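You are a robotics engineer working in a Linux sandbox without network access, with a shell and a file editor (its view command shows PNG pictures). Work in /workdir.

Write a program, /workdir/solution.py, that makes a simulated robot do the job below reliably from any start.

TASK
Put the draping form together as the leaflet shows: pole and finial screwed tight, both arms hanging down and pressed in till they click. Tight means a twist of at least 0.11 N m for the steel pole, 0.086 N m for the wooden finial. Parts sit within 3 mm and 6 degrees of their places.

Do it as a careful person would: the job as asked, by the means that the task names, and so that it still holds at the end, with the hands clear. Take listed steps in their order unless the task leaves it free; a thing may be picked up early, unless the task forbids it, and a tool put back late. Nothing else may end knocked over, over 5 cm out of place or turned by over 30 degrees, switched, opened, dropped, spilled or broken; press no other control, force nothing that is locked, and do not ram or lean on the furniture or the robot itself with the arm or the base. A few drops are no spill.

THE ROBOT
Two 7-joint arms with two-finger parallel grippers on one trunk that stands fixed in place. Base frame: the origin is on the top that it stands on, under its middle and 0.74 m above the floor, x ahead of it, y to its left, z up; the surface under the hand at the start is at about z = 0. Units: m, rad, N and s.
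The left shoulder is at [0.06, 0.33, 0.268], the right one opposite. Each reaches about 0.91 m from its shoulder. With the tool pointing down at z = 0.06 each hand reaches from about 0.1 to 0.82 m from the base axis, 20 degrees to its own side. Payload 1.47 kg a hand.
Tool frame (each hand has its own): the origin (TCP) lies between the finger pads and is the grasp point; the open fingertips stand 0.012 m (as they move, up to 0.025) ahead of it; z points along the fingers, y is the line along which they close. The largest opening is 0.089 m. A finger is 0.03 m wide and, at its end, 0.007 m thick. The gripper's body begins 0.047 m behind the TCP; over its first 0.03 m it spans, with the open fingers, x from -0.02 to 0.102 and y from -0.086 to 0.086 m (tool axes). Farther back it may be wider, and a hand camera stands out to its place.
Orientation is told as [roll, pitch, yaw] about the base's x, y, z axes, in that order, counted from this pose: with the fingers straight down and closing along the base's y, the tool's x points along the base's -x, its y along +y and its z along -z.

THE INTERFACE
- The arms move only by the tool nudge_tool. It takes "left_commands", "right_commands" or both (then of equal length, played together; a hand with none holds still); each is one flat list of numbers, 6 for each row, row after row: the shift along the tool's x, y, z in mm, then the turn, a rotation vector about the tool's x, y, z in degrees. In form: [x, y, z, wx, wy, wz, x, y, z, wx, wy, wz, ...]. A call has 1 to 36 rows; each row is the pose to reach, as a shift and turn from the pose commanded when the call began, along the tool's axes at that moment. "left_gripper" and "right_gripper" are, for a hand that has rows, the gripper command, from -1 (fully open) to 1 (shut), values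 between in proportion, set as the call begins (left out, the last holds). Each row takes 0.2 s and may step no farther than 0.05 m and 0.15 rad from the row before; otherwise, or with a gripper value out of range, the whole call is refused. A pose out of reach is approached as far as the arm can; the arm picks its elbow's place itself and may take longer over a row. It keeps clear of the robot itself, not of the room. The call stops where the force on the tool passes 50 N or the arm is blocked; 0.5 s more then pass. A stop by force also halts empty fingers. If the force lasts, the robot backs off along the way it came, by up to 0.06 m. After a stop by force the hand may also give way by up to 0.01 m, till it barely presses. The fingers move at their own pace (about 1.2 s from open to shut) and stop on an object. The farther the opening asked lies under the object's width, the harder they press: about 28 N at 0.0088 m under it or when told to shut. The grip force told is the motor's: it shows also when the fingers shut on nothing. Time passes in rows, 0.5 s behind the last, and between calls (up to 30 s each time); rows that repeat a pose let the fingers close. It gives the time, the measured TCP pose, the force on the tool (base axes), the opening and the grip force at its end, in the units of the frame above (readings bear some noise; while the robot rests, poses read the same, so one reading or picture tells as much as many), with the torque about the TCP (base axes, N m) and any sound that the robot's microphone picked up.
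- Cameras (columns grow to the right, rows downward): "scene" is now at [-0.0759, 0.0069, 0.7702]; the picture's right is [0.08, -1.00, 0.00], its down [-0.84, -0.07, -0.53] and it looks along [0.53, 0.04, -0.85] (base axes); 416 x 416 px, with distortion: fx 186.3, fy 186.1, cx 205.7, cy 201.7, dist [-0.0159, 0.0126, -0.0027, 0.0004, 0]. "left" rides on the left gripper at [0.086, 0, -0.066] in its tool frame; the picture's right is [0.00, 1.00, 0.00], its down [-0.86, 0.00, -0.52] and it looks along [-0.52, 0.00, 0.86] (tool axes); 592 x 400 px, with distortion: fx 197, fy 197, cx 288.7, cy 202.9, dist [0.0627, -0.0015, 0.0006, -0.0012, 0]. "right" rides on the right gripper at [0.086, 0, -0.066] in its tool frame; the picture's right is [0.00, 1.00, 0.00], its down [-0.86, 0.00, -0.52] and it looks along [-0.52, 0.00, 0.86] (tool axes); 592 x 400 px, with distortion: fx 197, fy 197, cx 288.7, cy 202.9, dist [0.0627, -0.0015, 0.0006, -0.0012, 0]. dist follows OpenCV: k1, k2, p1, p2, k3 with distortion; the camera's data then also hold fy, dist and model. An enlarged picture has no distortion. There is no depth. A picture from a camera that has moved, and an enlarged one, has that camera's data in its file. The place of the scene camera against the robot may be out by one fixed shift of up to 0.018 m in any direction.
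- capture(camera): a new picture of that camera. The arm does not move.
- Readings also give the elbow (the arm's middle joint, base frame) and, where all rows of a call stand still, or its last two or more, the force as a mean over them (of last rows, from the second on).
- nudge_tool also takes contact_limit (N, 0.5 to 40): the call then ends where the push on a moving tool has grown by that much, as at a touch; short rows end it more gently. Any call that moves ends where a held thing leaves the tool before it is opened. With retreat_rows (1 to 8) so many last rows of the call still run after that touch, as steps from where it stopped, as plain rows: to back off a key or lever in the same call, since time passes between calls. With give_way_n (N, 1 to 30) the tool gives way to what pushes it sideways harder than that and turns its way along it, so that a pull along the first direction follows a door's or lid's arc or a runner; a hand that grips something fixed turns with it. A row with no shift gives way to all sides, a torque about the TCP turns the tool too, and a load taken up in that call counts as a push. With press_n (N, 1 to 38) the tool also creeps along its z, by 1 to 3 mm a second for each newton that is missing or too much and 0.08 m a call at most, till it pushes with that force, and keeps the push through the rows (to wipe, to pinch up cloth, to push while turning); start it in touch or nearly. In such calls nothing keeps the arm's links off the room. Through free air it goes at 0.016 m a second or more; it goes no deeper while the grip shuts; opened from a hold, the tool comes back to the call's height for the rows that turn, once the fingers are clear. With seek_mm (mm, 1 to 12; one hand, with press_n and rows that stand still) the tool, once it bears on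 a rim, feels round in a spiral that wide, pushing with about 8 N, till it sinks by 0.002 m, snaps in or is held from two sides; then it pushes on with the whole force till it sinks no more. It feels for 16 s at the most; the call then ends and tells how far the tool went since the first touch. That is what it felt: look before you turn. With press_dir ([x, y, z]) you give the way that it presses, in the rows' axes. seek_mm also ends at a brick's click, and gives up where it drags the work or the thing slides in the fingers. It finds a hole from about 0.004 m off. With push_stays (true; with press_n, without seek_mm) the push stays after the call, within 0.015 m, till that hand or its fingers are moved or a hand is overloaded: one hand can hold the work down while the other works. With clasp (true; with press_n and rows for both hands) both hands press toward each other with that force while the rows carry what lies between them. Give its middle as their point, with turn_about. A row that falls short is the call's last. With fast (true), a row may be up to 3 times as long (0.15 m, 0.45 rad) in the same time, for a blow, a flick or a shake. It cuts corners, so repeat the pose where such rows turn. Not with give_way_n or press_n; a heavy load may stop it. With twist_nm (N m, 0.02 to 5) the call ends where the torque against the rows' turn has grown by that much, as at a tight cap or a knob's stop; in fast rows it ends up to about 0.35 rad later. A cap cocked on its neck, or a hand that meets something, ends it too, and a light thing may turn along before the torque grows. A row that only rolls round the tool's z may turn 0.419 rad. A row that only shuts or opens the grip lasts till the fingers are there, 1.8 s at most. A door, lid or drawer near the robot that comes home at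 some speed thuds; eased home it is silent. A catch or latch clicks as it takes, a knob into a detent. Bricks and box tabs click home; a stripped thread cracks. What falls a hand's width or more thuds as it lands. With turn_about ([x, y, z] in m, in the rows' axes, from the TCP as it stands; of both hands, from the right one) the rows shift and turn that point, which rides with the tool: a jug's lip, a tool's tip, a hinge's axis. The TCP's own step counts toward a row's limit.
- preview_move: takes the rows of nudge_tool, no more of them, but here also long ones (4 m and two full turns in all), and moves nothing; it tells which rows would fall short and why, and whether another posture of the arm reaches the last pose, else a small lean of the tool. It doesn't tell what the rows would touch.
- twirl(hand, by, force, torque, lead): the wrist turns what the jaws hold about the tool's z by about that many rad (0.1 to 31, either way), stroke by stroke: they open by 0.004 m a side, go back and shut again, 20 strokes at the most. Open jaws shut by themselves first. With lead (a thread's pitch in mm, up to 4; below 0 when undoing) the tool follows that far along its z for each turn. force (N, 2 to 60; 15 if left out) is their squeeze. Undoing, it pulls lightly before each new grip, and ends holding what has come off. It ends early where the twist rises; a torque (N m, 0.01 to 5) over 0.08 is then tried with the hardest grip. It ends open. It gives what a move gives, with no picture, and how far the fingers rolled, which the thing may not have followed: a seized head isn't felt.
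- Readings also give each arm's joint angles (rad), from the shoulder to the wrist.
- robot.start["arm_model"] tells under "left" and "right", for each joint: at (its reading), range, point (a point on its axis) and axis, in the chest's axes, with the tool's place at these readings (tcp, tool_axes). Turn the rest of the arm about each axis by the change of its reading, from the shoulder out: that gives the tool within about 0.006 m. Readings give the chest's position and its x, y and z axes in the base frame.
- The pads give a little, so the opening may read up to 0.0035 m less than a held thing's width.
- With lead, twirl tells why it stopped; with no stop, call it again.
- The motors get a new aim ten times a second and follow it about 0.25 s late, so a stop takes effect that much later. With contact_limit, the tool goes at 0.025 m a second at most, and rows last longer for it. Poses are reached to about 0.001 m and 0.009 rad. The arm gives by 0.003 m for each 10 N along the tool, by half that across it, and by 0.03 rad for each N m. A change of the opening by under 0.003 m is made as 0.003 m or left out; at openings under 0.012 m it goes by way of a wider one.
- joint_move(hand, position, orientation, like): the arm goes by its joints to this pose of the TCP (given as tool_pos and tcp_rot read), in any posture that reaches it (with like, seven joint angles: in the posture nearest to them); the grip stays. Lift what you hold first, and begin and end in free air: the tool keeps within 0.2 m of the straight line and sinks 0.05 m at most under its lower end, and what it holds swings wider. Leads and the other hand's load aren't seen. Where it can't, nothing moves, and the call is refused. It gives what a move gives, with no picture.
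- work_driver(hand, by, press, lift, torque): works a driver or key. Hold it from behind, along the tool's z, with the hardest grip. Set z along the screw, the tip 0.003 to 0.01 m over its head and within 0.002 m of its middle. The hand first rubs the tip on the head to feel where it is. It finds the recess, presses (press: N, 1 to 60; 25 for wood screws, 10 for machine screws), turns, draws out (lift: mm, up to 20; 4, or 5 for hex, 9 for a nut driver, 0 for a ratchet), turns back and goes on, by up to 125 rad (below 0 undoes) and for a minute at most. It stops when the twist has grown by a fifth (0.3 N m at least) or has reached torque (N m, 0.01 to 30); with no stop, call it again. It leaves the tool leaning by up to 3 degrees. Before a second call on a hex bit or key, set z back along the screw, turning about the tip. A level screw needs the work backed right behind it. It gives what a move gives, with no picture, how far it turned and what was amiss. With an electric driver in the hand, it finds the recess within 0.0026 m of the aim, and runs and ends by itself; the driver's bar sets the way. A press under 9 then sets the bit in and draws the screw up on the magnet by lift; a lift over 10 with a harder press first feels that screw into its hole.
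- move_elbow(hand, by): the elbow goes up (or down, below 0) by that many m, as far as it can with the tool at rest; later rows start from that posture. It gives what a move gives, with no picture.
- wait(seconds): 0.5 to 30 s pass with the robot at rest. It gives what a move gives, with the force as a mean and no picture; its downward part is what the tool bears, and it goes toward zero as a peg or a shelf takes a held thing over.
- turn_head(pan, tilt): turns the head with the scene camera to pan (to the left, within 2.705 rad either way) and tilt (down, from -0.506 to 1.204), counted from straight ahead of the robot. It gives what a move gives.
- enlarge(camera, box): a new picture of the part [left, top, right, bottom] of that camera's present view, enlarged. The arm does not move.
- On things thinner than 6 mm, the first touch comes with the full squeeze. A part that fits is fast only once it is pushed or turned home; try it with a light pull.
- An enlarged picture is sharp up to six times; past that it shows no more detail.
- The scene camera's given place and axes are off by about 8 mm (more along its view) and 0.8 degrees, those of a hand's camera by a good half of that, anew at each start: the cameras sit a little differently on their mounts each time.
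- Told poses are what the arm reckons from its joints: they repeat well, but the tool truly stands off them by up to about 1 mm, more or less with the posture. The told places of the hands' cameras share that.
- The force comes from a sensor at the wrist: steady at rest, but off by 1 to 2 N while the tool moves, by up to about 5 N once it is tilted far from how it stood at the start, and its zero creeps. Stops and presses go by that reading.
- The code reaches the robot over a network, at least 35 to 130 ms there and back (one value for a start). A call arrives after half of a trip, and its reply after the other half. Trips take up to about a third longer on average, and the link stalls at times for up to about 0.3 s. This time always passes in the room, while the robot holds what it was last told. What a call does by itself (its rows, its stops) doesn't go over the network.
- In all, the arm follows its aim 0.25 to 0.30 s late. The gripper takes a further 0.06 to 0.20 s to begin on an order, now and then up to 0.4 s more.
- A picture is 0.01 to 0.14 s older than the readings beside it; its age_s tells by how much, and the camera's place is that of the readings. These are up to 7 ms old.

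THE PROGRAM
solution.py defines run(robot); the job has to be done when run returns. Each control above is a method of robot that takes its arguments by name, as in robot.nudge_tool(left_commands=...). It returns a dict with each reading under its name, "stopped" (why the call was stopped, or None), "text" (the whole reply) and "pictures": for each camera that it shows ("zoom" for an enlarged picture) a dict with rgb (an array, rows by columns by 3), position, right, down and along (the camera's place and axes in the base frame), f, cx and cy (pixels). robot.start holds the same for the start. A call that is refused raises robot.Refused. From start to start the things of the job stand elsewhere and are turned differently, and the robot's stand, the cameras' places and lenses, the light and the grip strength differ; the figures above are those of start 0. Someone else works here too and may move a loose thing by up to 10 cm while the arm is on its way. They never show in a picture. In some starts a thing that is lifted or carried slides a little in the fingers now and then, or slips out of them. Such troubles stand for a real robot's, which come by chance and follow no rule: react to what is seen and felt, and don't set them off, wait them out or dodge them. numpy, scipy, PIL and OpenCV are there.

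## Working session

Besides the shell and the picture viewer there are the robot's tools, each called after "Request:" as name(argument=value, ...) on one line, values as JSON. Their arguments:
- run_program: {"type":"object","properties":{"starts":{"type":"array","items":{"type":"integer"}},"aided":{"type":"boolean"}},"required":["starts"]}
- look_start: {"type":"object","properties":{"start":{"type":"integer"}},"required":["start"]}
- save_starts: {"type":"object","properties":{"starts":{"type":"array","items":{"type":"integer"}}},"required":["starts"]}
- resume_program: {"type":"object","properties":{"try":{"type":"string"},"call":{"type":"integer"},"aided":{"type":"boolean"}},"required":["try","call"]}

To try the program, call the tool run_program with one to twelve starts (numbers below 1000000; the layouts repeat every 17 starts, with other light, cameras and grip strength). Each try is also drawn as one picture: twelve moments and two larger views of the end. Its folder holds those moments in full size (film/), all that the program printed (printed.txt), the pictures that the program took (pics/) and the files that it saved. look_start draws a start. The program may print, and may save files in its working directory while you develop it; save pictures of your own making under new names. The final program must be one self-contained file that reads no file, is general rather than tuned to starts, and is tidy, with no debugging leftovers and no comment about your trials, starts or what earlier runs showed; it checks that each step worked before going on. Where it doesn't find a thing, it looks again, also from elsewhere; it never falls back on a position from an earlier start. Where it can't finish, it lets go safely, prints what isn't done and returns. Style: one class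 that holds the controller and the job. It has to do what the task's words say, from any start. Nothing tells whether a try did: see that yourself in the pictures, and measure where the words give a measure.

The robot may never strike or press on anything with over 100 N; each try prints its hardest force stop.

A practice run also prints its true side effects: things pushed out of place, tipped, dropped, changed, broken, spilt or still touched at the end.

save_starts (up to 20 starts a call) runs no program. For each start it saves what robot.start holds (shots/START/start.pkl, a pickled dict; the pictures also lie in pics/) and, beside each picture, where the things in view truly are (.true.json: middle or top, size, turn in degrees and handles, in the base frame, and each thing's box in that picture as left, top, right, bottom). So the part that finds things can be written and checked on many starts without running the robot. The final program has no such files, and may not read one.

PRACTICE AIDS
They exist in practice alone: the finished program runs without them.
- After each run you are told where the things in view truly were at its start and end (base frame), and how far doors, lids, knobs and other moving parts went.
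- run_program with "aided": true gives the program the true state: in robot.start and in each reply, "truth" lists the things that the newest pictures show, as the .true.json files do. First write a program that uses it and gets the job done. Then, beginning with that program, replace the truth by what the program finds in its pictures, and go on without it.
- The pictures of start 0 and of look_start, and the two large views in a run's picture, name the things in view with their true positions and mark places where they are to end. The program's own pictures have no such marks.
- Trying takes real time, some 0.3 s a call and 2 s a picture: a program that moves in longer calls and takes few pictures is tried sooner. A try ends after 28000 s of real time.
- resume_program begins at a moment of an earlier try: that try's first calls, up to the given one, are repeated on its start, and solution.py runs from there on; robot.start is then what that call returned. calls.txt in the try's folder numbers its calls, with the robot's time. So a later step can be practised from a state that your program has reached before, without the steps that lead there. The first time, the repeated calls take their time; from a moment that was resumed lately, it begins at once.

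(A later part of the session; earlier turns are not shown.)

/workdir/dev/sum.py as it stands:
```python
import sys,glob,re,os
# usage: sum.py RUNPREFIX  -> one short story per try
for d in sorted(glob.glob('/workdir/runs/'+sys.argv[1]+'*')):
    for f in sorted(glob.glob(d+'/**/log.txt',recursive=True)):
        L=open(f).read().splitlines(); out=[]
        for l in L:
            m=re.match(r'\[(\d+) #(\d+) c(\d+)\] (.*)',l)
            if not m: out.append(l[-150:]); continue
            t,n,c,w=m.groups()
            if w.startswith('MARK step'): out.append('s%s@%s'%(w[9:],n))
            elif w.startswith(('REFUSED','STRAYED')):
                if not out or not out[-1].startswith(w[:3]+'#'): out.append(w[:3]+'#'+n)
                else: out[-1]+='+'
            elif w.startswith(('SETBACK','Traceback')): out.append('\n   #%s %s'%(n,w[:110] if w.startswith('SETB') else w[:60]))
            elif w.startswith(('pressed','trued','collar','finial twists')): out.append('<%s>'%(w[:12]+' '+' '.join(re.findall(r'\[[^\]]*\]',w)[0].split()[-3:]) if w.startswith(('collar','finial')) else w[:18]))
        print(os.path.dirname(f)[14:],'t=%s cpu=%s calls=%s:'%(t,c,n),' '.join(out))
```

```bash
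cd /workdir; cat src/70_arms.py; python3 dev/sum.py 037
```

```text
    # ---- The arms ----

    def arm_grips(self, name, places=(-.075, -.06, -.095, -.115)):
        """Ways to pick a lying arm up from above, at these places along it."""
        limb = self.things[name] @ LIMB
        return [grip(0, .027 + .055 * along, .008, tilt, .003 * bool(tilt), [0, np.pi], abs(along + .075) * 30 + abs(tilt) / 20,
                     at=inverse(self.things[name]) @ shift(place(limb, (0, 0, along))) @ turn(Z * bearing(limb[:3, 2])))
                for along in places for tilt in (0, 20, -20)]

    def press_plan(self, hand, socket, hold, **changes):
        """The track that brings an arm, held at the pose hold in the tool frame, into a socket, and its situations."""
        seat = changes.get('things', self.things)['torso'] @ socket
        close = self.situation(hand, .048, ('arm', hold), self.form, **changes)
        return (np.array([[seat @ shift(0, 0, -back) @ inverse(hold) for back in (0.07, 0.03, 0)]]),
                [self.situation(hand, .048, ('arm', hold), **changes), close, close])

    def plan_spin(self, presser, socket, holds, limit=np.inf):
        """The cost, the torso's spin and the index of the hold with which a hand can best press an arm in."""
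        options, best = [], (limit, None, None)
        for angle in AROUND - np.pi:
            for index, (hold, penalty) in enumerate(holds):
                cost, balls = self.track_balls(presser, *self.press_plan(
                    presser, socket, hold, things=self.spun(angle), other=None), tries=8)
                options.append((cost + penalty + 0.7 * (abs(angle) > 0.01), angle, index, balls))
        for cost, angle, index, balls in sorted(options, key=lambda option: option[0])[:20]:
            if cost < best[0]:
                plan = self.hold_plan(OTHER[presser], GRIPS['neck'], things=self.spun(angle), other=balls)
                cost += (self.rate(OTHER[presser], *plan)[1] + self.penalties(GRIPS['neck'])).min()
                best = (cost, angle, index) if cost < best[0] else best
        self.note('  spin', presser, *best)
        return best

    def plan_pressing(self, name, socket):
        """Chooses the hand that fetches an arm and then steadies the torso, the grips, and the torso's spin."""
        options, holds = self.pick_options(name, self.arm_grips(name)), [
            (inverse(grip.tools[0]), grip.penalty) for grip in GRIPS['shoulder']]
        best, choice = np.inf, None
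        for giver in HANDS:
            for fetching, _, pick in [option for option in options if option[1] == giver][:1]:
                cost, angle, index = self.plan_spin(OTHER[giver], socket, holds, best - fetching)
                if angle is not None:
                    best, choice = fetching + cost, (giver, pick, GRIPS['shoulder'][index], angle)
        if choice is None:
            self.bring_near(name)
            raise Setback(f'no way was found to mount {name}')
        return choice

    def spin_torso(self, angle):
        """Turns the torso on its pole by the finial."""
        if not angle or abs(angle) < 0.01:
            return
        hand = self.reach_finial(angle)
        self.set_opening(hand, 0)
        self.glide(hand, self.aims[hand] @ turn(-Z * angle), rest=3)
        self.note('spun', angle / DEG, self.force(hand), np.array(self.now[hand + '_torque']))
        self.things.update(self.spun(angle))
        self.leave_finial(hand)

    def meet(self, giver, grip):
        """Holds a load out and brings the other hand near to its grip on it; tells whether both hands got there."""
        taker, (name, hold), opening = OTHER[giver], self.held[giver], self.opening(OTHER[giver])
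        self.park(taker)
        inward = -0.8 * np.sign(self.arms[giver].points[0, 1])
        tools = np.array([frame(spot, self.random.normal((0, inward, -0.4), 0.5), self.random.normal(size=3))
                          for spot in self.random.uniform((.25, -.35, .12), (.65, .35, .45), (500, 3))])
        giving = np.stack([tools, tools @ shift(0, 0, -.07)], axis=1)
        backs = np.array([grip.tools[0] @ shift(0, 0, -back) for back in (.07, .03, 0)])
        taking = (tools @ hold)[:, None] @ backs
        postures, costs = self.rate(giver, giving, [self.situation(giver, other=None)] * 2, tries=8)
        chosen = np.flatnonzero(np.isfinite(costs))
        costs[chosen] += self.rate(taker, taking[chosen], [self.situation(taker, opening, other=None)] * 3, tries=8)[1]
        by_shoulder = any(grip is other for other in GRIPS['shoulder'])
        costs += 4 * tools[:, 2, 3] - 1.5 * by_shoulder * (tools @ hold)[:, :3, 0] @ unit((0, inward, 1))
        self.note('  hand over', np.isfinite(costs).sum(), np.sort(costs)[:4])

        def situations(**changes):
            return [self.situation(taker, **changes)] + [self.situation(taker, touching=['hand'], **changes)] * 2

        for index in np.argsort(costs)[:min(20, np.isfinite(costs).sum())]:
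            if (np.isfinite(self.rate(taker, taking[[index]], situations(other=self.standing_balls(giver, postures[index])))[1][0])
                    and self.travel(giver, postures[index], tools[index])):
                self.rest(giver)
                self.look_at_load(giver)
                if by_shoulder:
                    self.look_at_peg(giver)
                return self.go_to_best(taker, (self.load_pose(giver) @ backs)[None], situations()) is not None
        return False

    def look_at_peg(self, hand):
        """Measures how a held arm has rolled in the fingers, with the other hand's camera from beyond its shoulder."""
        name, hold = self.held[hand]
        limb = self.load_pose(hand) @ LIMB
        lookouts = self.lookouts(np.zeros(3), (.15, .21), np.array([85, 72, 60]) * DEG, AROUND)
        eyes = (lookouts @ HAND_CAMERA)[:, :3, 3]
        view = self.look_at(OTHER[hand], limb[:3, 3], 0.035, limb @ lookouts, [],
                            12 * np.linalg.norm(eyes, axis=1) + 15 * np.linalg.norm(eyes[:, :2] + 0.02 * X[:2], axis=1))
        if view is not None:
            seen = self.best_roll([view], self.best_fit([view], [
                self.guess(name, self.load_pose(hand), (2, 2, .3, 1, 1, 3), pivot=limb)], (30, 20, 14, 8, 4, 2.5)), 6)
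            self.held[hand] = name, hold @ LIMB @ turn(Z * bearing((inverse(limb) @ seen.pose @ LIMB)[:3, 0])) @ inverse(LIMB)
            self.note('peg', seen.score, seen.count, bearing((inverse(limb) @ seen.pose @ LIMB)[:3, 0]) / DEG, place(inverse(limb), self.eye(view)[:3, 3]))

    def hand_over(self, giver, grip):
        """Passes a load to the other hand, which takes it with this grip."""
        taker, name, opening = OTHER[giver], self.held[giver][0], grip.width + 0.02
        self.set_opening(taker, opening)
        if not any(self.meet(giver, grip) for _ in range(3)):
            raise Setback(f'{name} cannot be handed over')
        grasp = self.load_pose(giver) @ grip.tools[0]
        self.glide(taker, grasp @ shift(0, 0, -.04), rest=1)
        seen = self.guess(name, self.load_pose(giver), (2, 2, 2, .5, .5, .5), pivot=self.load_pose(giver))
        self.fit([self.zoom(taker, place(self.load_pose(giver), self.kind(name).points))], [seen], (20, 14, 8, 4, 2.5))
        self.note('taker sees', seen.score, seen.count, (seen.pose - self.load_pose(giver))[:3, 3] / MM)
        grasp = seen.pose @ grip.tools[0]
        self.glide(taker, grasp, step=0.005, rest=1, contact_limit=4)
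        self.steer(taker, (0, 0, 0), grasp[:3, 3])
        self.clasp(taker, name, seen.pose, grip.width, excess=0.001)
        self.held[giver] = None
        self.set_opening(giver, opening)
        self.glide(giver, self.aims[giver] @ shift(0, 0, -.07), rest=1)
        load = self.load_guess(taker)
        points = place(self.load_pose(taker), self.kind(name).points)
        self.fit([self.zoom(hand, points) for hand in HANDS], [load], (20, 14, 8, 4, 2.5))
        self.note('handed', load.score, load.count, (load.pose - self.held[taker][1])[:3, 3] / MM, rotation_vector(inverse(self.held[taker][1]) @ load.pose) / DEG)
        self.held[taker] = name, load.pose

    def hand_back(self):
        """Passes an arm that is held by its shoulder to the other hand, which can lay it down with its peg up."""
        for hand, load in list(self.held.items()):
            if load and load[0].startswith('arm') and load[1][2, 2] > 0 and np.linalg.norm(load[1][:3, 3]) < 0.04:
                self.hand_over(hand, GRIPS['limb'][0])

    def present(self, hand, socket, gap, aside=(0, 0)):
        """Brings the held arm's peg on to a socket's axis, with this gap between the shoulders."""
        goal, hold = self.things['torso'] @ socket @ shift(*aside, -gap), self.held[hand][1]
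        if self.glide(hand, goal @ inverse(hold), step=0.01, rest=1, contact_limit=5)['stopped']:
            raise Setback('the arm met something on its way to the socket')
        self.steer(hand, place(hold, 0.009 * Z), place(goal, 0.009 * Z), 0.3 * MM)

    def watch_socket(self, hand, socket, views):
        """Takes a hand's camera to the side of a socket, well round from earlier views; tells whether it got there."""
        seat = self.things['torso'] @ socket
        target = place(seat, -0.005 * Z)
        lookouts = self.lookouts(target, (.15, .2, .26), np.array((5, 20, 35, 50, 65, 80)) * DEG, AROUND)
        sights = (lookouts @ HAND_CAMERA)[:, :3, 2] @ seat[:3, :3]
        penalties = 12 * np.linalg.norm((lookouts @ HAND_CAMERA)[:, :3, 3] - target, axis=1) + 2 * np.abs(sights[:, 2] - 0.35)
        for view in views:
            penalties += 6 * (unit(sights[:, :2]) @ unit(view.told[:3, 2] @ seat[:3, :2])) ** 2
        aslant = (sights[:, 2] > 0.12) & (sights[:, 2] < 0.6)
        return self.move_camera(hand, target, 0.03, lookouts[aslant], self.form, penalties[aslant])

    def joint_view(self, hand, socket):
        """The other hand's picture of a socket and of the shoulder that this hand holds to it."""
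        return self.zoom(OTHER[hand], [(self.things['torso'] @ socket)[:3, 3], place(self.load_pose(hand), -0.015 * Z)], 0.022)

    def line_up_peg(self, hand, socket):
        """Measures the held arm and its socket in the same pictures, which the other hand takes from two sides."""
        name, views = self.held[hand][0], []
        for gap in (0.018, 0.014):
            if self.watch_socket(OTHER[hand], socket, views):
                if not views:
                    self.look_at_torso(OTHER[hand])
                self.present(hand, socket, gap)
                views.append(self.joint_view(hand, socket))
                hold = self.held[hand][1]
                load = self.best_fit(views, [self.guess(name, hold @ shift(up * MM, 0, out * MM), (1.5, 1.5, 1.5, 1, 1, 2), hand, hold)
                                             for up in (0, 2, -2, 4, -4, 6) for out in (0, 2, -2)])
                load = self.best_roll(views, load, 12) if len(views) > 1 else load
                upper = self.upper_guess((1, 1, 1, .8, .8, 1))
                self.fit(views, [load, upper], (20, 14, 8, 4, 2.5))
                self.note('line up', load.score, load.count, upper.score, upper.count, place(inverse(self.things['torso'] @ socket) @ upper.pose @ socket, (0, 0, 0)) / MM, place(inverse(self.held[hand][1]) @ load.pose, (0, 0, 0)) / MM)
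                if min(load.score, upper.score) < 0.35:
                    raise Setback(f'{name} cannot be lined up with its socket')
                self.move_upper(upper.pose)
                self.held[hand] = name, load.pose
        if not views:
            raise Setback(f'the socket for {name} cannot be seen')
        if abs(bearing(self.held[hand][1][2:0:-1, 2])) > 20 * DEG:
            raise Setback(f'{name} sits askew in the fingers')

    def enter_peg(self, hand, socket):
        """Slips the peg lightly into its socket, and sees whether it went in or pushed the torso aside."""
        for aside in np.array([(0, 0), (0, 2), (0, -2), (2, 0), (-2, 0)]) * MM:
            self.present(hand, socket, 0.013, aside)
            way = (self.things['torso'] @ socket)[:3, 2]
            self.slide(hand, 0.0095 * way, step=0.002, rest=1, contact_limit=2.5)
            guesses = [self.upper_guess((1, 1, .5, .5, .5, 1)) for _ in range(3)]
            for index, guess in enumerate(guesses):
                guess.pose = shift(0.003 * index * way) @ guess.pose
            self.move_upper(self.best_fit([self.joint_view(hand, socket)], guesses).pose)
            self.note('entered', aside / MM, (inverse(self.things['torso'] @ socket) @ self.load_pose(hand))[:3, 3] / MM, np.array([g.score for g in guesses]), self.force(hand))
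            if self.shoulder_gap(hand, socket) < 0.0068:
                return
            self.slide(hand, -0.006 * way)
        raise Setback(f'the peg of {self.held[hand][0]} did not go into its socket')

    def shoulder_gap(self, hand, socket):
        return -(inverse(self.things['torso'] @ socket) @ self.load_pose(hand))[2, 3]

    def squeeze(self, hand, seat, most):
        """Pushes along a socket's axis while the other hand pushes back, till the catch snaps; tells whether it did."""
        backer, way = OTHER[hand], seat[:3, 2]
        unloaded = {side: self.force(side) for side in HANDS}
        push = backing = 0.0
        snapped, gone = False, {side: np.zeros(3) for side in HANDS}
        pushes = []
        while not snapped and push < most and len(pushes) < 45 and not (len(pushes) > 5 and 8 < push < pushes[-5] + 1):
            steps = {hand: way * 0.9 * MM, backer: -way * np.clip(0.25 * (0.9 * push + 1.5 * (push > 2) - backing), -1, 1) * MM}
            snapped = self.heard(self.slide_both(steps), 'snap', 'click')
            gone = {side: gone[side] + steps[side] for side in HANDS}
            push, backing = (unloaded[hand] - self.force(hand)) @ way, (self.force(backer) - unloaded[backer]) @ way
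            pushes.append(push)
            self.note('  squeeze', push, backing, gone[hand] @ way / MM, gone[backer] @ way / MM, (self.force(hand) - unloaded[hand]) @ seat[:3, :3], snapped)
        for _ in range(4):
            if max(push, backing) > 2:
                self.slide_both({hand: -way * push * 0.25 * MM, backer: way * backing * 0.25 * MM})
                push, backing = (unloaded[hand] - self.force(hand)) @ way, (self.force(backer) - unloaded[backer]) @ way
                self.note('  relax', push, backing)
        return snapped

    @staticmethod
    def heard(reply, *sounds):
        return any(sound in line for line in reply['text'].splitlines() if line.startswith('heard') for sound in sounds)

    def mount_arm(self, name, socket):
        if name in self.form:
            return
        if self.pressing is None:
            self.empty_hands()
        if self.holder(name) is None:
            self.pressing = None
            self.inspect(name)
            self.pressing = giver, pick, _, angle = self.plan_pressing(name, socket)
            self.spin_torso(angle)
            self.take(giver, name, pick)
        giver, _, grip, _ = self.pressing
        hand = OTHER[giver]
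        if self.held[giver]:
            self.hand_over(giver, grip)
        if self.approach(hand, *self.press_plan(hand, socket, self.held[hand][1])) is None:
            self.spin_torso(self.plan_spin(hand, socket, [(self.held[hand][1], 0)])[1])
            raise Setback(f'{name} cannot be brought to its socket')
        self.rest(hand)
        self.look_at_load(hand)
        self.present(hand, socket, 0.035)
        self.line_up_peg(hand, socket)
        self.enter_peg(hand, socket)
        self.mark(name + '_offered')
        self.hold_torso(giver)
        self.press_arm(hand, socket)

    def press_arm(self, hand, socket):
        """Presses the arm in till it clicks, lets go, and sees that it hangs there."""
        name, backer = self.held[hand][0], OTHER[hand]
        snapped = self.squeeze(hand, self.things['torso'] @ socket, 39)
        self.note('pressed', snapped, self.shoulder_gap(hand, socket) / MM)
        if not snapped:
            self.slide(hand, -0.012 * (self.things['torso'] @ socket)[:3, 2], step=0.003, contact_limit=4)
            raise Setback(f'{name} did not click')
        self.held[hand], self.things[name] = None, self.things['torso'] @ socket
        self.form.append(name)
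        self.set_opening(hand, self.opening(hand) + 2 * PLAY)
        self.glide(hand, self.aims[hand] @ shift(0, 0, -.07), rest=1)
        self.release_torso(backer)
        self.look_at_torso(backer)
        arm = self.guess(name, self.things[name], (2, 2, 2, 1, 1, 2), pivot=self.things[name])
        self.fit([self.zoom(hand, place(self.things[name], self.kind(name).points))], [arm], (20, 14, 8, 4, 2.5))
        self.note('hangs', arm.score, arm.count, (inverse(self.things[name]) @ arm.pose)[:3, 3] / MM, rotation_vector(inverse(self.things[name]) @ arm.pose) / DEG)
        if arm.score < 0.3:
            self.form.remove(name)
            self.things[name] = self.fallen(name, self.things[name])
            raise Setback(f'{name} did not stay in its socket')
037_start108 t=1391 cpu=187 calls=823: s0@89 s1@243 s2@288 <collar 36 [0 0.137 0.159 0.2121]> s3@309 s4@374 s5@417 s6@423 s7@471 s8@514 <finial twist 0.05 0.25 0.22]> s9@570 <pressed True 1.303> s10@695 REF#744++ <pressed True 0.131> s11@822
037_start85 t=1458 cpu=288 calls=801: s0@84 s1@143 s2@188 <collar 19 [0 0.119 0.147 0.1543]> s3@219 s4@277 s5@326 s6@332 s7@380 s8@428 
   #450 SETBACK the finial the finial is not where it was <finial twist 0 0.17 0.16]> s9@559 REF#643++ <pressed True 0.202> s10@687 <pressed True 0.533> s11@800
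037_start88 t=1474 cpu=244 calls=854: s0@81 s1@159 <trued up 0.08772 [> s2@220 <collar 27 [0 0.1417 0.2014 0.1849]> s3@241 s4@299 s5@351 s6@392 
   #416 SETBACK the torso the torso slipped out of the fingers 
   #438 SETBACK the torso the torso slipped out of the fingers s7@487 
   #511 SETBACK the neck plate the plate slipped out of the fingers s8@552 <finial twist 0.08 0.17 0.19]> s9@610 <pressed True 0.449> s10@729 <pressed True 1.257> s11@853
037_start89 t=1444 cpu=233 calls=844: s0@84 s1@98 s2@141 <collar 45 [0 0.1484 0.1847 0.1535]> s3@164 s4@214 s5@259 REF#286+++ s6@333 s7@381 s8@431 <finial twist 0.11 0.18 0.17]> s9@485 
   #548 SETBACK the first arm the arm 1 slipped out of the fingers <pressed True 0.593> s10@711 REF#765++ <pressed True 0.763> s11@843
037_start90 t=1339 cpu=197 calls=825: s0@76 
   #107 SETBACK making room no place was found for the finial s1@209 s2@261 <collar 36 [0 0 0.2209 0.1796]> s3@285 s4@347 s5@397 s6@406 s7@458 s8@506 <finial twist 0.01 0.19 0.2]> s9@568 <pressed True 0.132> s10@691 <pressed True 1.346> s11@823
037_start94 t=1417 cpu=643 calls=814: 
   #29 SETBACK finding the parts the left camera could not be checked against the foot s0@102 s1@161 s2@216 <collar 24 [0 0 0.1536 0.1846]> s3@240 s4@307 s5@359 s6@368 s7@419 s8@467 <finial twist 0.1 0.17 0.25]> s9@523 REF#577 <pressed True -0.95> s10@649 
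   #688 SETBACK the second arm the arm 2 is not where it was REF#727+ <pressed True -0.42> s11@812
```

```bash
cd /workdir; cat src/35_finding.py; cat /tmp/t14.py; cat dev/x2.py; cat dev/sh.sh
```

```text
    # ---- Finding things ----

    @staticmethod
    def likeness(view, colour):
        """How near each pixel comes to a colour, from 0 to 1. The bluest part of the picture is taken for the table."""
        if not hasattr(view, 'tints'):
            red, green, blue = np.log(cv2.GaussianBlur(view.rgb.astype(np.float32), (0, 0), 0.8) + 4).transpose(2, 0, 1)
            tints = np.dstack([red - green, blue - green, green])
            view.tints = tints - np.median(tints[blue - red >= np.percentile(blue - red, 75)], axis=0)
        middle, spread = np.array(COLOURS[colour], np.float32)
        return 1 / (1 + ((((view.tints - middle) / spread) ** 2).sum(axis=2) / 5) ** 3)

    def sample(self, view, image, points, outside=0.0):
        """The values of an image of this view where these points of the room appear."""
        spots = self.pixels(view.lens, place(inverse(self.eye(view)), points)).clip(-9, 9999)
        return ndimage.map_coordinates(image, np.moveaxis(spots, -1, 0)[::-1], order=0, cval=outside)

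    def covered(self, view, names=()):
        """The part of a picture that the robot or one of the named things takes up."""
        mask, inward = np.zeros(view.rgb.shape[:2], np.uint8), inverse(self.eye(view))
        ball = unit(np.random.default_rng(0).normal(size=(150, 3)))
        clouds = [centre + radius * ball for centre, radius in zip(*view.balls)]
        for cloud in clouds + [place(self.things[name], self.kind(name).points) for name in names]:
            cloud = place(inward, cloud)
            if cloud[:, 2].min() > 0.02:
                cv2.fillConvexPoly(mask, cv2.convexHull(self.pixels(view.lens, cloud).astype(np.int32)), 1)
        return mask > 0

    def find_table(self, view):
        """Finds the table's top. The room's walls run along its far edge and its right one."""
        votes = np.where(self.covered(view), 0, (self.likeness(view, 'table') > 0.5) - 0.15).astype(np.float32)
        steps = np.arange(-1.3, 1.3, 0.01)
        grid = np.dstack([*np.meshgrid(steps, steps), np.zeros((len(steps),) * 2)])
        best = -np.inf
        for angle in np.arange(-140, -39, 1.5) * DEG:
            sums = cv2.boxFilter(self.sample(view, votes, place(turn(Z * angle), grid)), -1,
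                                 tuple(np.rint(TABLE_SIZE / 0.01).astype(int).tolist()), borderType=cv2.BORDER_CONSTANT)
            if sums.max() > best:
                best, self.table = sums.max(), turn(Z * angle) @ shift(grid.reshape(-1, 3)[sums.argmax()])
        right, far = TABLE_SIZE / 2
        self.walls = [box((-2, far, 0), (2, 2, 2), self.table), box((right + 0.05, -2, 0), (2, 2, 2), self.table)]

    def on_table(self, spots, margin=0.0):
        return (np.abs(place(inverse(self.table), spots)[..., :2]) < TABLE_SIZE / 2 - margin).all(axis=-1)

    def attitudes(self, name):
        """All the ways in which a thing can rest on the table with its middle over the origin."""
        kind, poses = self.kind(name), []
        for rest in kind.rests:
            span = kind.period if abs(rest[2, 2]) > 0.999 else 2 * np.pi
            reach = np.linalg.norm(place(rest, kind.points - kind.middle)[:, :2], axis=1).max()
            count = int(span * reach / (2.5 * kind.grain)) + 1
            poses += [self.resting(name, turn(Z * span * index / count) @ rest, np.zeros(3)) for index in range(count)]
        return poses

    def colour_map(self, view, name, scale):
        """Where a picture looks like a thing; what is known to be something else is left undecided.

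        Bare steel has little colour of its own, so it has to stand out from what is round it as well."""
        colour = self.kind(name).colour
        likeness = self.likeness(view, colour)
        if colour == 'steel':
            around = cv2.medianBlur(view.rgb, 2 * int(np.clip(0.02 * scale, 2, 60)) + 1)
            step = np.log(cv2.GaussianBlur(view.rgb.astype(np.float32), (0, 0), 0.8) + 4) - np.log(around + np.float32(4))
            likeness *= 1 - np.exp(-((step[..., 0] - step[..., 2]) / 0.13) ** 2 - (step[..., 1] / 0.22) ** 2)
        others = [other for other, pose in self.things.items() if pose is not None and other != name
                  and self.kind(other).colour in (colour, 'paper') and self.kind(other).colour != 'steel']
        return np.where(self.covered(view, others), 0.2, likeness).astype(np.float32)

    def placements(self, view, name, colours, spots, blur):
        """Poses at these spots of the table in which a thing matches the colours and the edges, the best first."""
        kind, inward, found = self.kind(name), inverse(self.eye(view)), []
        soft = cv2.GaussianBlur(cv2.dilate(colours, np.ones((int(blur) + 1,) * 2)), (0, 0), blur / 2)
        wide = cv2.dilate(soft, np.ones((int(blur * (1 + 2 * kind.radius / kind.grain)),) * 2))
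        spots = spots[self.sample(view, wide, spots + kind.middle[2] * Z * (len(kind.rests) == 1)) > 0.4]
        for attitude in self.attitudes(name):
            left = spots
            for number, least in ((3, 0.15), (12, 0.25), (48, 0.3)):
                shade = self.sample(view, soft, left[:, None] + place(attitude, kind.samples[:number]), 0.2).mean(axis=1)
                left, shade = left[shade > least], shade[shade > least]
            for _ in range(3):
                if not len(left):
                    break
                best = left[shade.argmax()]
                near = np.linalg.norm(left - best, axis=1) < 0.08
                tried = np.flatnonzero(near)[np.argsort(-shade[near])[:200]]
                edge, share, normals = self.outline(view, kind.skin, inward @ shift(best) @ attitude, spacing=3 * blur)
                if len(edge) > 8:
                    ends = place(attitude, kind.skin.edges[edge, :2])
                    points = place(inward, (ends[:, 0] + share[:, None] * (ends[:, 1] - ends[:, 0]))[:, None] + left[tried])
                    contrast = self.contrast(view, self.pixels(view.lens, points), normals, blur)
                    merit = shade[tried] * np.minimum(contrast / 0.4, 1).mean(axis=0)
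                    found.append((merit.max(), shift(left[tried[merit.argmax()]]) @ attitude))
                left, shade = left[~near], shade[~near]
        return [pose for _, pose in sorted(found, key=lambda item: -item[0])]

    def search(self, view, name, middle=(0.3, 0, 0), reach=0.75):
        """Guesses at where a thing lies within reach of a point of the table, the best first."""
        kind = self.kind(name)
        scale = view.lens[0, 0] / np.linalg.norm(self.eye(view)[:3, 3] - middle)
        blur = float(np.clip(np.rint(0.6 * kind.grain * scale), 1, 12))
        colours = self.colour_map(view, name, scale)
        steps = np.arange(-reach, reach, kind.grain)
        spots = np.stack(np.meshgrid(steps + middle[0], steps + middle[1], [0]), -1).reshape(-1, 3)
        spots, guesses = spots[self.on_table(spots, 0 if name in self.dropped else 0.04)], []
        for pose in self.perches(view, name) or self.placements(view, name, colours, spots, blur):
            rivals = [guess for guess in guesses
                      if np.linalg.norm(place(guess.pose, kind.middle) - place(pose, kind.middle)) < 0.6 * kind.radius]
            if len(guesses) < 12 and len(rivals) < 4 and all(
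                    np.linalg.norm(rotation_vector(inverse(rival.pose) @ pose)) > 0.5 for rival in rivals):
                guesses.append(self.loose_guess(name, pose))
        for guess in guesses:
            self.fit([view], [guess], [max(step * blur, 2.5) for step in (4, 2.5, 1.5, 0.8, 0)])
            guess.merit = guess.score * self.distinctness(view, guess, colours, blur) * self.likelihood(guess)
        return sorted(guesses, key=lambda guess: -guess.merit)

    def distinctness(self, view, guess, colours, blur):
        """How much more a picture has a thing's colour within the guess's outline than just outside it."""
        kind, inward = self.kind(guess.names[0]), inverse(self.eye(view)) @ guess.pose
        mask = np.zeros(colours.shape, np.uint8)
        corners = self.pixels(view.lens, place(inward, kind.points)).clip(-9999, 9999)
        cv2.fillConvexPoly(mask, cv2.convexHull(corners.astype(np.int32)), 1)
        rim = cv2.dilate(mask, np.ones((int(8 * blur) + 1,) * 2)) > cv2.dilate(mask, np.ones((int(2 * blur) + 1,) * 2))
        inside = self.sample(view, cv2.dilate(colours, np.ones((3, 3))), place(guess.pose, kind.samples), 0.2).mean()
        return np.sqrt(max(inside - colours[rim].sum() / max(rim.sum(), 1), 0))

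    def likelihood(self, guess):
        """Less than one for a part that lies otherwise than such parts are laid out."""
        return 1 if guess.names[0].split()[0] in ('arm', 'finial') or guess.pose[2, 2] > 0.99 else 0.8

    def perches(self, view, name):
        """The pose of the pole on a peg of its block, as a list that is empty unless the picture shows it there."""
        if name != 'pole' or self.things.get('block') is None:
            return []
        pole = self.best_fit([view], [self.loose_guess(name, self.things['block'] @ shift(along, 0, .016))
                                      for along in (-.03, .03)], (14, 8, 4, 2.5))
        return [pole.pose] * int(pole.score > 0.5 and pole.count > 15)

    def loose_guess(self, name, pose):
        """A guess for a thing that rests on the table."""
        kind = self.kind(name)
        if name.startswith('arm'):
            return self.guess(name, pose, (5, 5, .3, 12, 0, 4), pivot=shift(place(pose @ LIMB, (0, 0, -.075))) @ turn(Z * bearing((pose @ LIMB)[:3, 2])))
        upright = abs(pose[2, 2]) > 0.99
        return self.guess(name, pose, (kind.grain / MM * 2,) * 2 + ((.3, 0, 0, 5 * (kind.period > 0)) if upright else (.5, 3, 3, 8)))

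    def overview(self, vantage, scale=3):
        """A picture of the table from the head, or of a part of it from a hand held high; None if there is none."""
        if vantage not in self.overviews:
            camera, spot = vantage
            for hand in HANDS:
                if hand != camera:
                    self.park(hand)
            if spot is None:
                view = self.panorama(camera, [(x, y, z) for x in (0, .75) for y in (-.6, .6) for z in (0, .27)], scale)
            else:
                view = None if self.held[camera] else self.look_at(
                    camera, np.array(spot), .25, self.lookouts(np.array(spot), (.48, .54), np.array([62, 74, 86]) * DEG, AROUND), THINGS)
            self.overviews[vantage] = view
        return self.overviews[vantage]

    def locate(self, names):
        """Looks for things all over the table: from the head, and from the hands for as long as one is in doubt."""
        merits = dict.fromkeys(names, 0.35)
        self.things.update(dict.fromkeys(names))
        self.lost |= set(names)
        for vantage in VANTAGES:
            doubtful = [name for name in names if merits[name] < 0.6]
            view = self.overview(vantage) if doubtful else None
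            for name in doubtful if view is not None else ():
                for guess in self.search(view, name)[:1]:
                    self.note('  located', vantage[0], name, guess.merit, guess.pose[:3, 3])
                    if guess.merit > merits[name]:
                        merits[name], self.things[name] = guess.merit, guess.pose
        self.lost -= set(names)

    def confirmed(self, view, name):
        """A thing's pose as fitted anew to a picture, and whether the picture agrees with it; None if it can't tell."""
        guess = self.loose_guess(name, self.things[name])
        self.fit([view], [guess], (14, 8, 4, 2.5))
        return guess.pose, None if guess.count < 12 or 0.3 < guess.score < 0.55 else guess.score > 0.3

    def loose(self):
        return [name for name in THINGS if self.things.get(name) is not None and name not in self.form]

    def align_head(self):
        """Finds how the head's camera really sits, from the foot as a hand's camera has measured it."""
        view = self.overview(VANTAGES[0])
        for seen in self.search(view, 'foot', self.things['foot'][:3, 3], 0.07)[:1]:
            self.mounts['scene'] = inverse(view.told) @ shift((self.things['foot'] - seen.pose)[:3, 3]) @ self.eye(view)
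            self.fit([view], [self.guess('foot', self.things['foot'], np.zeros(6))], camera='scene')

    def survey(self):
        """Finds the table and all that is on it, and checks the cameras against each other."""
        self.find_table(self.capture('scene'))
        self.lost, self.overviews = set(THINGS), {}
        for hand in HANDS:
            self.slide(hand, Z * max(0.45 - self.tool(hand)[2, 3], 0), step=0.04)
        self.call('turn_head', pan=0, tilt=1.0)
        self.lenses['scene'] = self.call('capture', camera='scene')['pictures']['scene']
        self.locate(['foot'])
        if self.things['foot'] is None:
            raise Setback('the foot was not found')
        middle = self.things['foot'][:3, 3]
        view = self.look_from_near(middle, 0.16, 0, ['foot'])
        for guess in self.search(view, 'foot', middle, 0.07)[:1] if view is not None else ():
            self.things['foot'] = guess.pose
            self.align_head()
        self.locate(THINGS[1:])
        self.mark('located')
        if any(self.things[name] is None for name in ('leaflet', 'torso', 'pole', 'cage')):
            raise Setback('not all of the tall things were found')
        for hand in HANDS:
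            self.calibrate(hand)
        self.align_head()
        self.locate(THINGS[1:])

    def refresh(self):
        """Checks in a new picture from the head that all is where it was, and looks for what is not."""
        self.overviews = {}
        view = self.overview(VANTAGES[0], scale=2)
        self.overviews = {}
        form = self.form_guess((6, 6, .5, 0, 0, 0))
        self.fit([view], [form])
        moved = [name for name in THINGS if name not in self.form and self.holder(name) is None
                 and (self.things[name] is None or self.confirmed(view, name)[1] is False)]
        self.note('refresh', form.score, form.count, (form.pose - self.things['foot'])[:3, 3] / MM, moved)
        if form.count > 30 and form.score < 0.3:
            self.find_form()
        self.locate(moved)

    def find_form(self):
        stack = {name: self.things.pop(name) for name in self.form}
        self.locate(['foot'])
        found = self.things['foot']
        self.things.update(stack)
        if found is None:
            raise Setback('the foot was not found')
        self.move_form(found)

    def inspect(self, name):
        """Measures from close by, and from two sides, where a loose thing is and how it lies."""
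        self.things[name] = None if self.things[name] is None else self.find_lying(name)
        if self.things[name] is None and name in self.dropped:
            self.things[name] = self.find_caught(name)
        if self.things[name] is None:
            raise Setback(f'the {name} was not found')

    def find_lying(self, name):
        """The pose of a thing on the table, near where it is thought to be; None if it is not there."""
        kind, views, guesses = self.kind(name), [], []
        for reach in (0.12, 0.04):
            middle = place(self.things[name], kind.middle)
            view = self.look_from_near(middle, kind.radius, 0.8 * reach - 0.01, [name, 'block'], *views)
            if view is None:
                break
            if not views:
                self.update_neighbours(view, name)
            views.append(view)
            guesses += [guess for guess in self.search(view, name, middle * (1, 1, 0), reach)[:4] if guess.merit > 0.2]
            if not guesses:
                break
            self.things[name] = guesses[0].pose
        for guess in guesses:
            guess.spread[2] = 5 * MM if name in ('finial', 'pole') else guess.spread[2]
            if name in self.dropped and self.distances(place(guess.pose, kind.points), self.scenery({name: None}))[:, :-1].min() < 0:
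                guess.spread[2:5] = np.maximum(guess.spread[2:5], (5 * MM, 6 * DEG, 6 * DEG))
            self.fit(views, [guess], (30, 20, 14, 8, 4, 2.5))
        best = max(guesses, key=lambda guess: (guess.score + guess.worst) * self.likelihood(guess), default=None)
        best = best and self.polish(views, best)
        self.note('inspected', name, np.array([guess.score for guess in guesses] + [0]), best and best.worst, best and best.pose[:3, 3], best and best.pose[:3, 2])
        return best.pose if best is not None and best.worst > 0.4 else None

    def most_coloured(self, views, name, spots):
        """Of some points of the room, the one that has a part's colour in the most pictures."""
        kind, votes = self.kind(name), []
        for view in views:
            blur = 0.4 * kind.radius * view.lens[0, 0] / np.linalg.norm(self.eye(view)[:3, 3] - spots.mean(axis=0))
            votes.append(self.sample(view, cv2.GaussianBlur(self.likeness(view, kind.colour), (0, 0), blur), spots))
        return spots[np.sort(votes, axis=0)[-3:].prod(axis=0).argmax()]

    def hiding_places(self, name):
        """Where a dropped part may be if it is not on the table: on its seat, or where its colour shows on other things."""
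        kind = self.kind(name)
        if name in SEATS and SEATS[name][0] in self.form:
            yield place(self.seat(name), kind.middle)
        if name in ('ring', 'plate', 'finial'):
            points = np.concatenate([place(self.things[other], self.kind(other).points) for other in self.form + self.loose()
                                     if self.kind(other).colour not in (kind.colour, 'paper')])
            views = [view for view in map(self.overview, VANTAGES) if view is not None]
            yield self.most_coloured(views, name, self.random.normal(self.random.choice(points, 50000), kind.radius / 2))

    def find_caught(self, name):
        """The pose of a dropped part that has fallen on to its seat or is caught on something; None if none is seen."""
        kind = self.kind(name)
        for spot in self.hiding_places(name):
            views = []
            for _ in range(2):
                view = self.look_from_near(spot, kind.radius, 0.03, self.form, *views, elevations=(25, 40, 55))
                views += [view] * (view is not None)
            if len(views) < 2:
                continue
            if kind.colour not in ('steel', 'linen'):
                spot = self.most_coloured(views, name, self.random.normal(spot, 0.012, (5000, 3)))
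            best = self.best_fit(views, [self.guess(name, shift(spot) @ turn(Z * angle) @ turn(Y * tilt) @ shift(-kind.middle),
                                                    (4, 4, 4, 10, 10, 10)) for tilt in AROUND[:13:2] for angle in AROUND[::3]],
                                 (30, 20, 14, 8, 4, 2.5))
            colour = min(self.sample(view, self.likeness(view, kind.colour), place(best.pose, kind.samples)).mean() for view in views)
            self.note('caught', name, best.worst, best.count, colour, best.pose[:3, 3], best.pose[:3, 2])
            if best.worst > 0.42 and colour > 0.25:
                return best.pose
        return None

    def update_neighbours(self, view, name):
        """Takes from a close picture of one thing what it shows of the others."""
        for other in self.loose():
            pose, agreed = self.confirmed(view, other)
            if agreed and other != name:
                self.things[other] = pose
            elif (name, other) == ('pole', 'block'):
                for guess in self.search(view, other, pose[:3, 3], 0.12)[:1]:
                    self.things[other] = guess.pose if guess.merit > 0.5 else self.things[other]
exec(open('/tmp/t2.py').read().split("if __name__")[0])
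import glob,os
for d in sorted(glob.glob('/workdir/runs/03[47]*')):
    run=os.path.basename(d); out=[]
    for tag in ('finial_on','step9','step10','step11'):
        if not os.path.exists(f'{d}/state_{tag}.pkl'): continue
        j=load(run,tag); T=j.things['torso']; F=j.things['foot'][:3,3]
        loc=lambda v:(T[:3,:3].T@v)[:2]
        out.append('%s base %s lean %s'%(tag[-5:],(loc(T[:3,3]-F)/MM-0*loc(Z)).round(1) if 0 else (loc((T[:3,3]-F)*(1,1,0))/MM).round(1),(-loc(Z)/DEG).round(1)))
    print(run[-7:],' | '.join(out))
def run(robot):
    j=Dev.restore(robot,STATE); j.part(10,11)
f() { awk -v a=$2 -v b=$3 '{n=substr($2,2)+0; if (n>=a && n<=b) print}' /workdir/runs/$1/log.txt | grep -v "  best\|MARK\|  option\|squeeze\|relax" | sed 's/^\[[0-9]* //; s/ c[0-9]*\]//' | cut -c1-150; }
m() { d=/workdir/runs/$1; c=$2; s=$3; shift 3; fs=(); for p in "$@"; do fs+=($d/fit_$p*); done; python3 /workdir/dev/mont.py /tmp/a.png $c $s "${fs[@]}"; }
```

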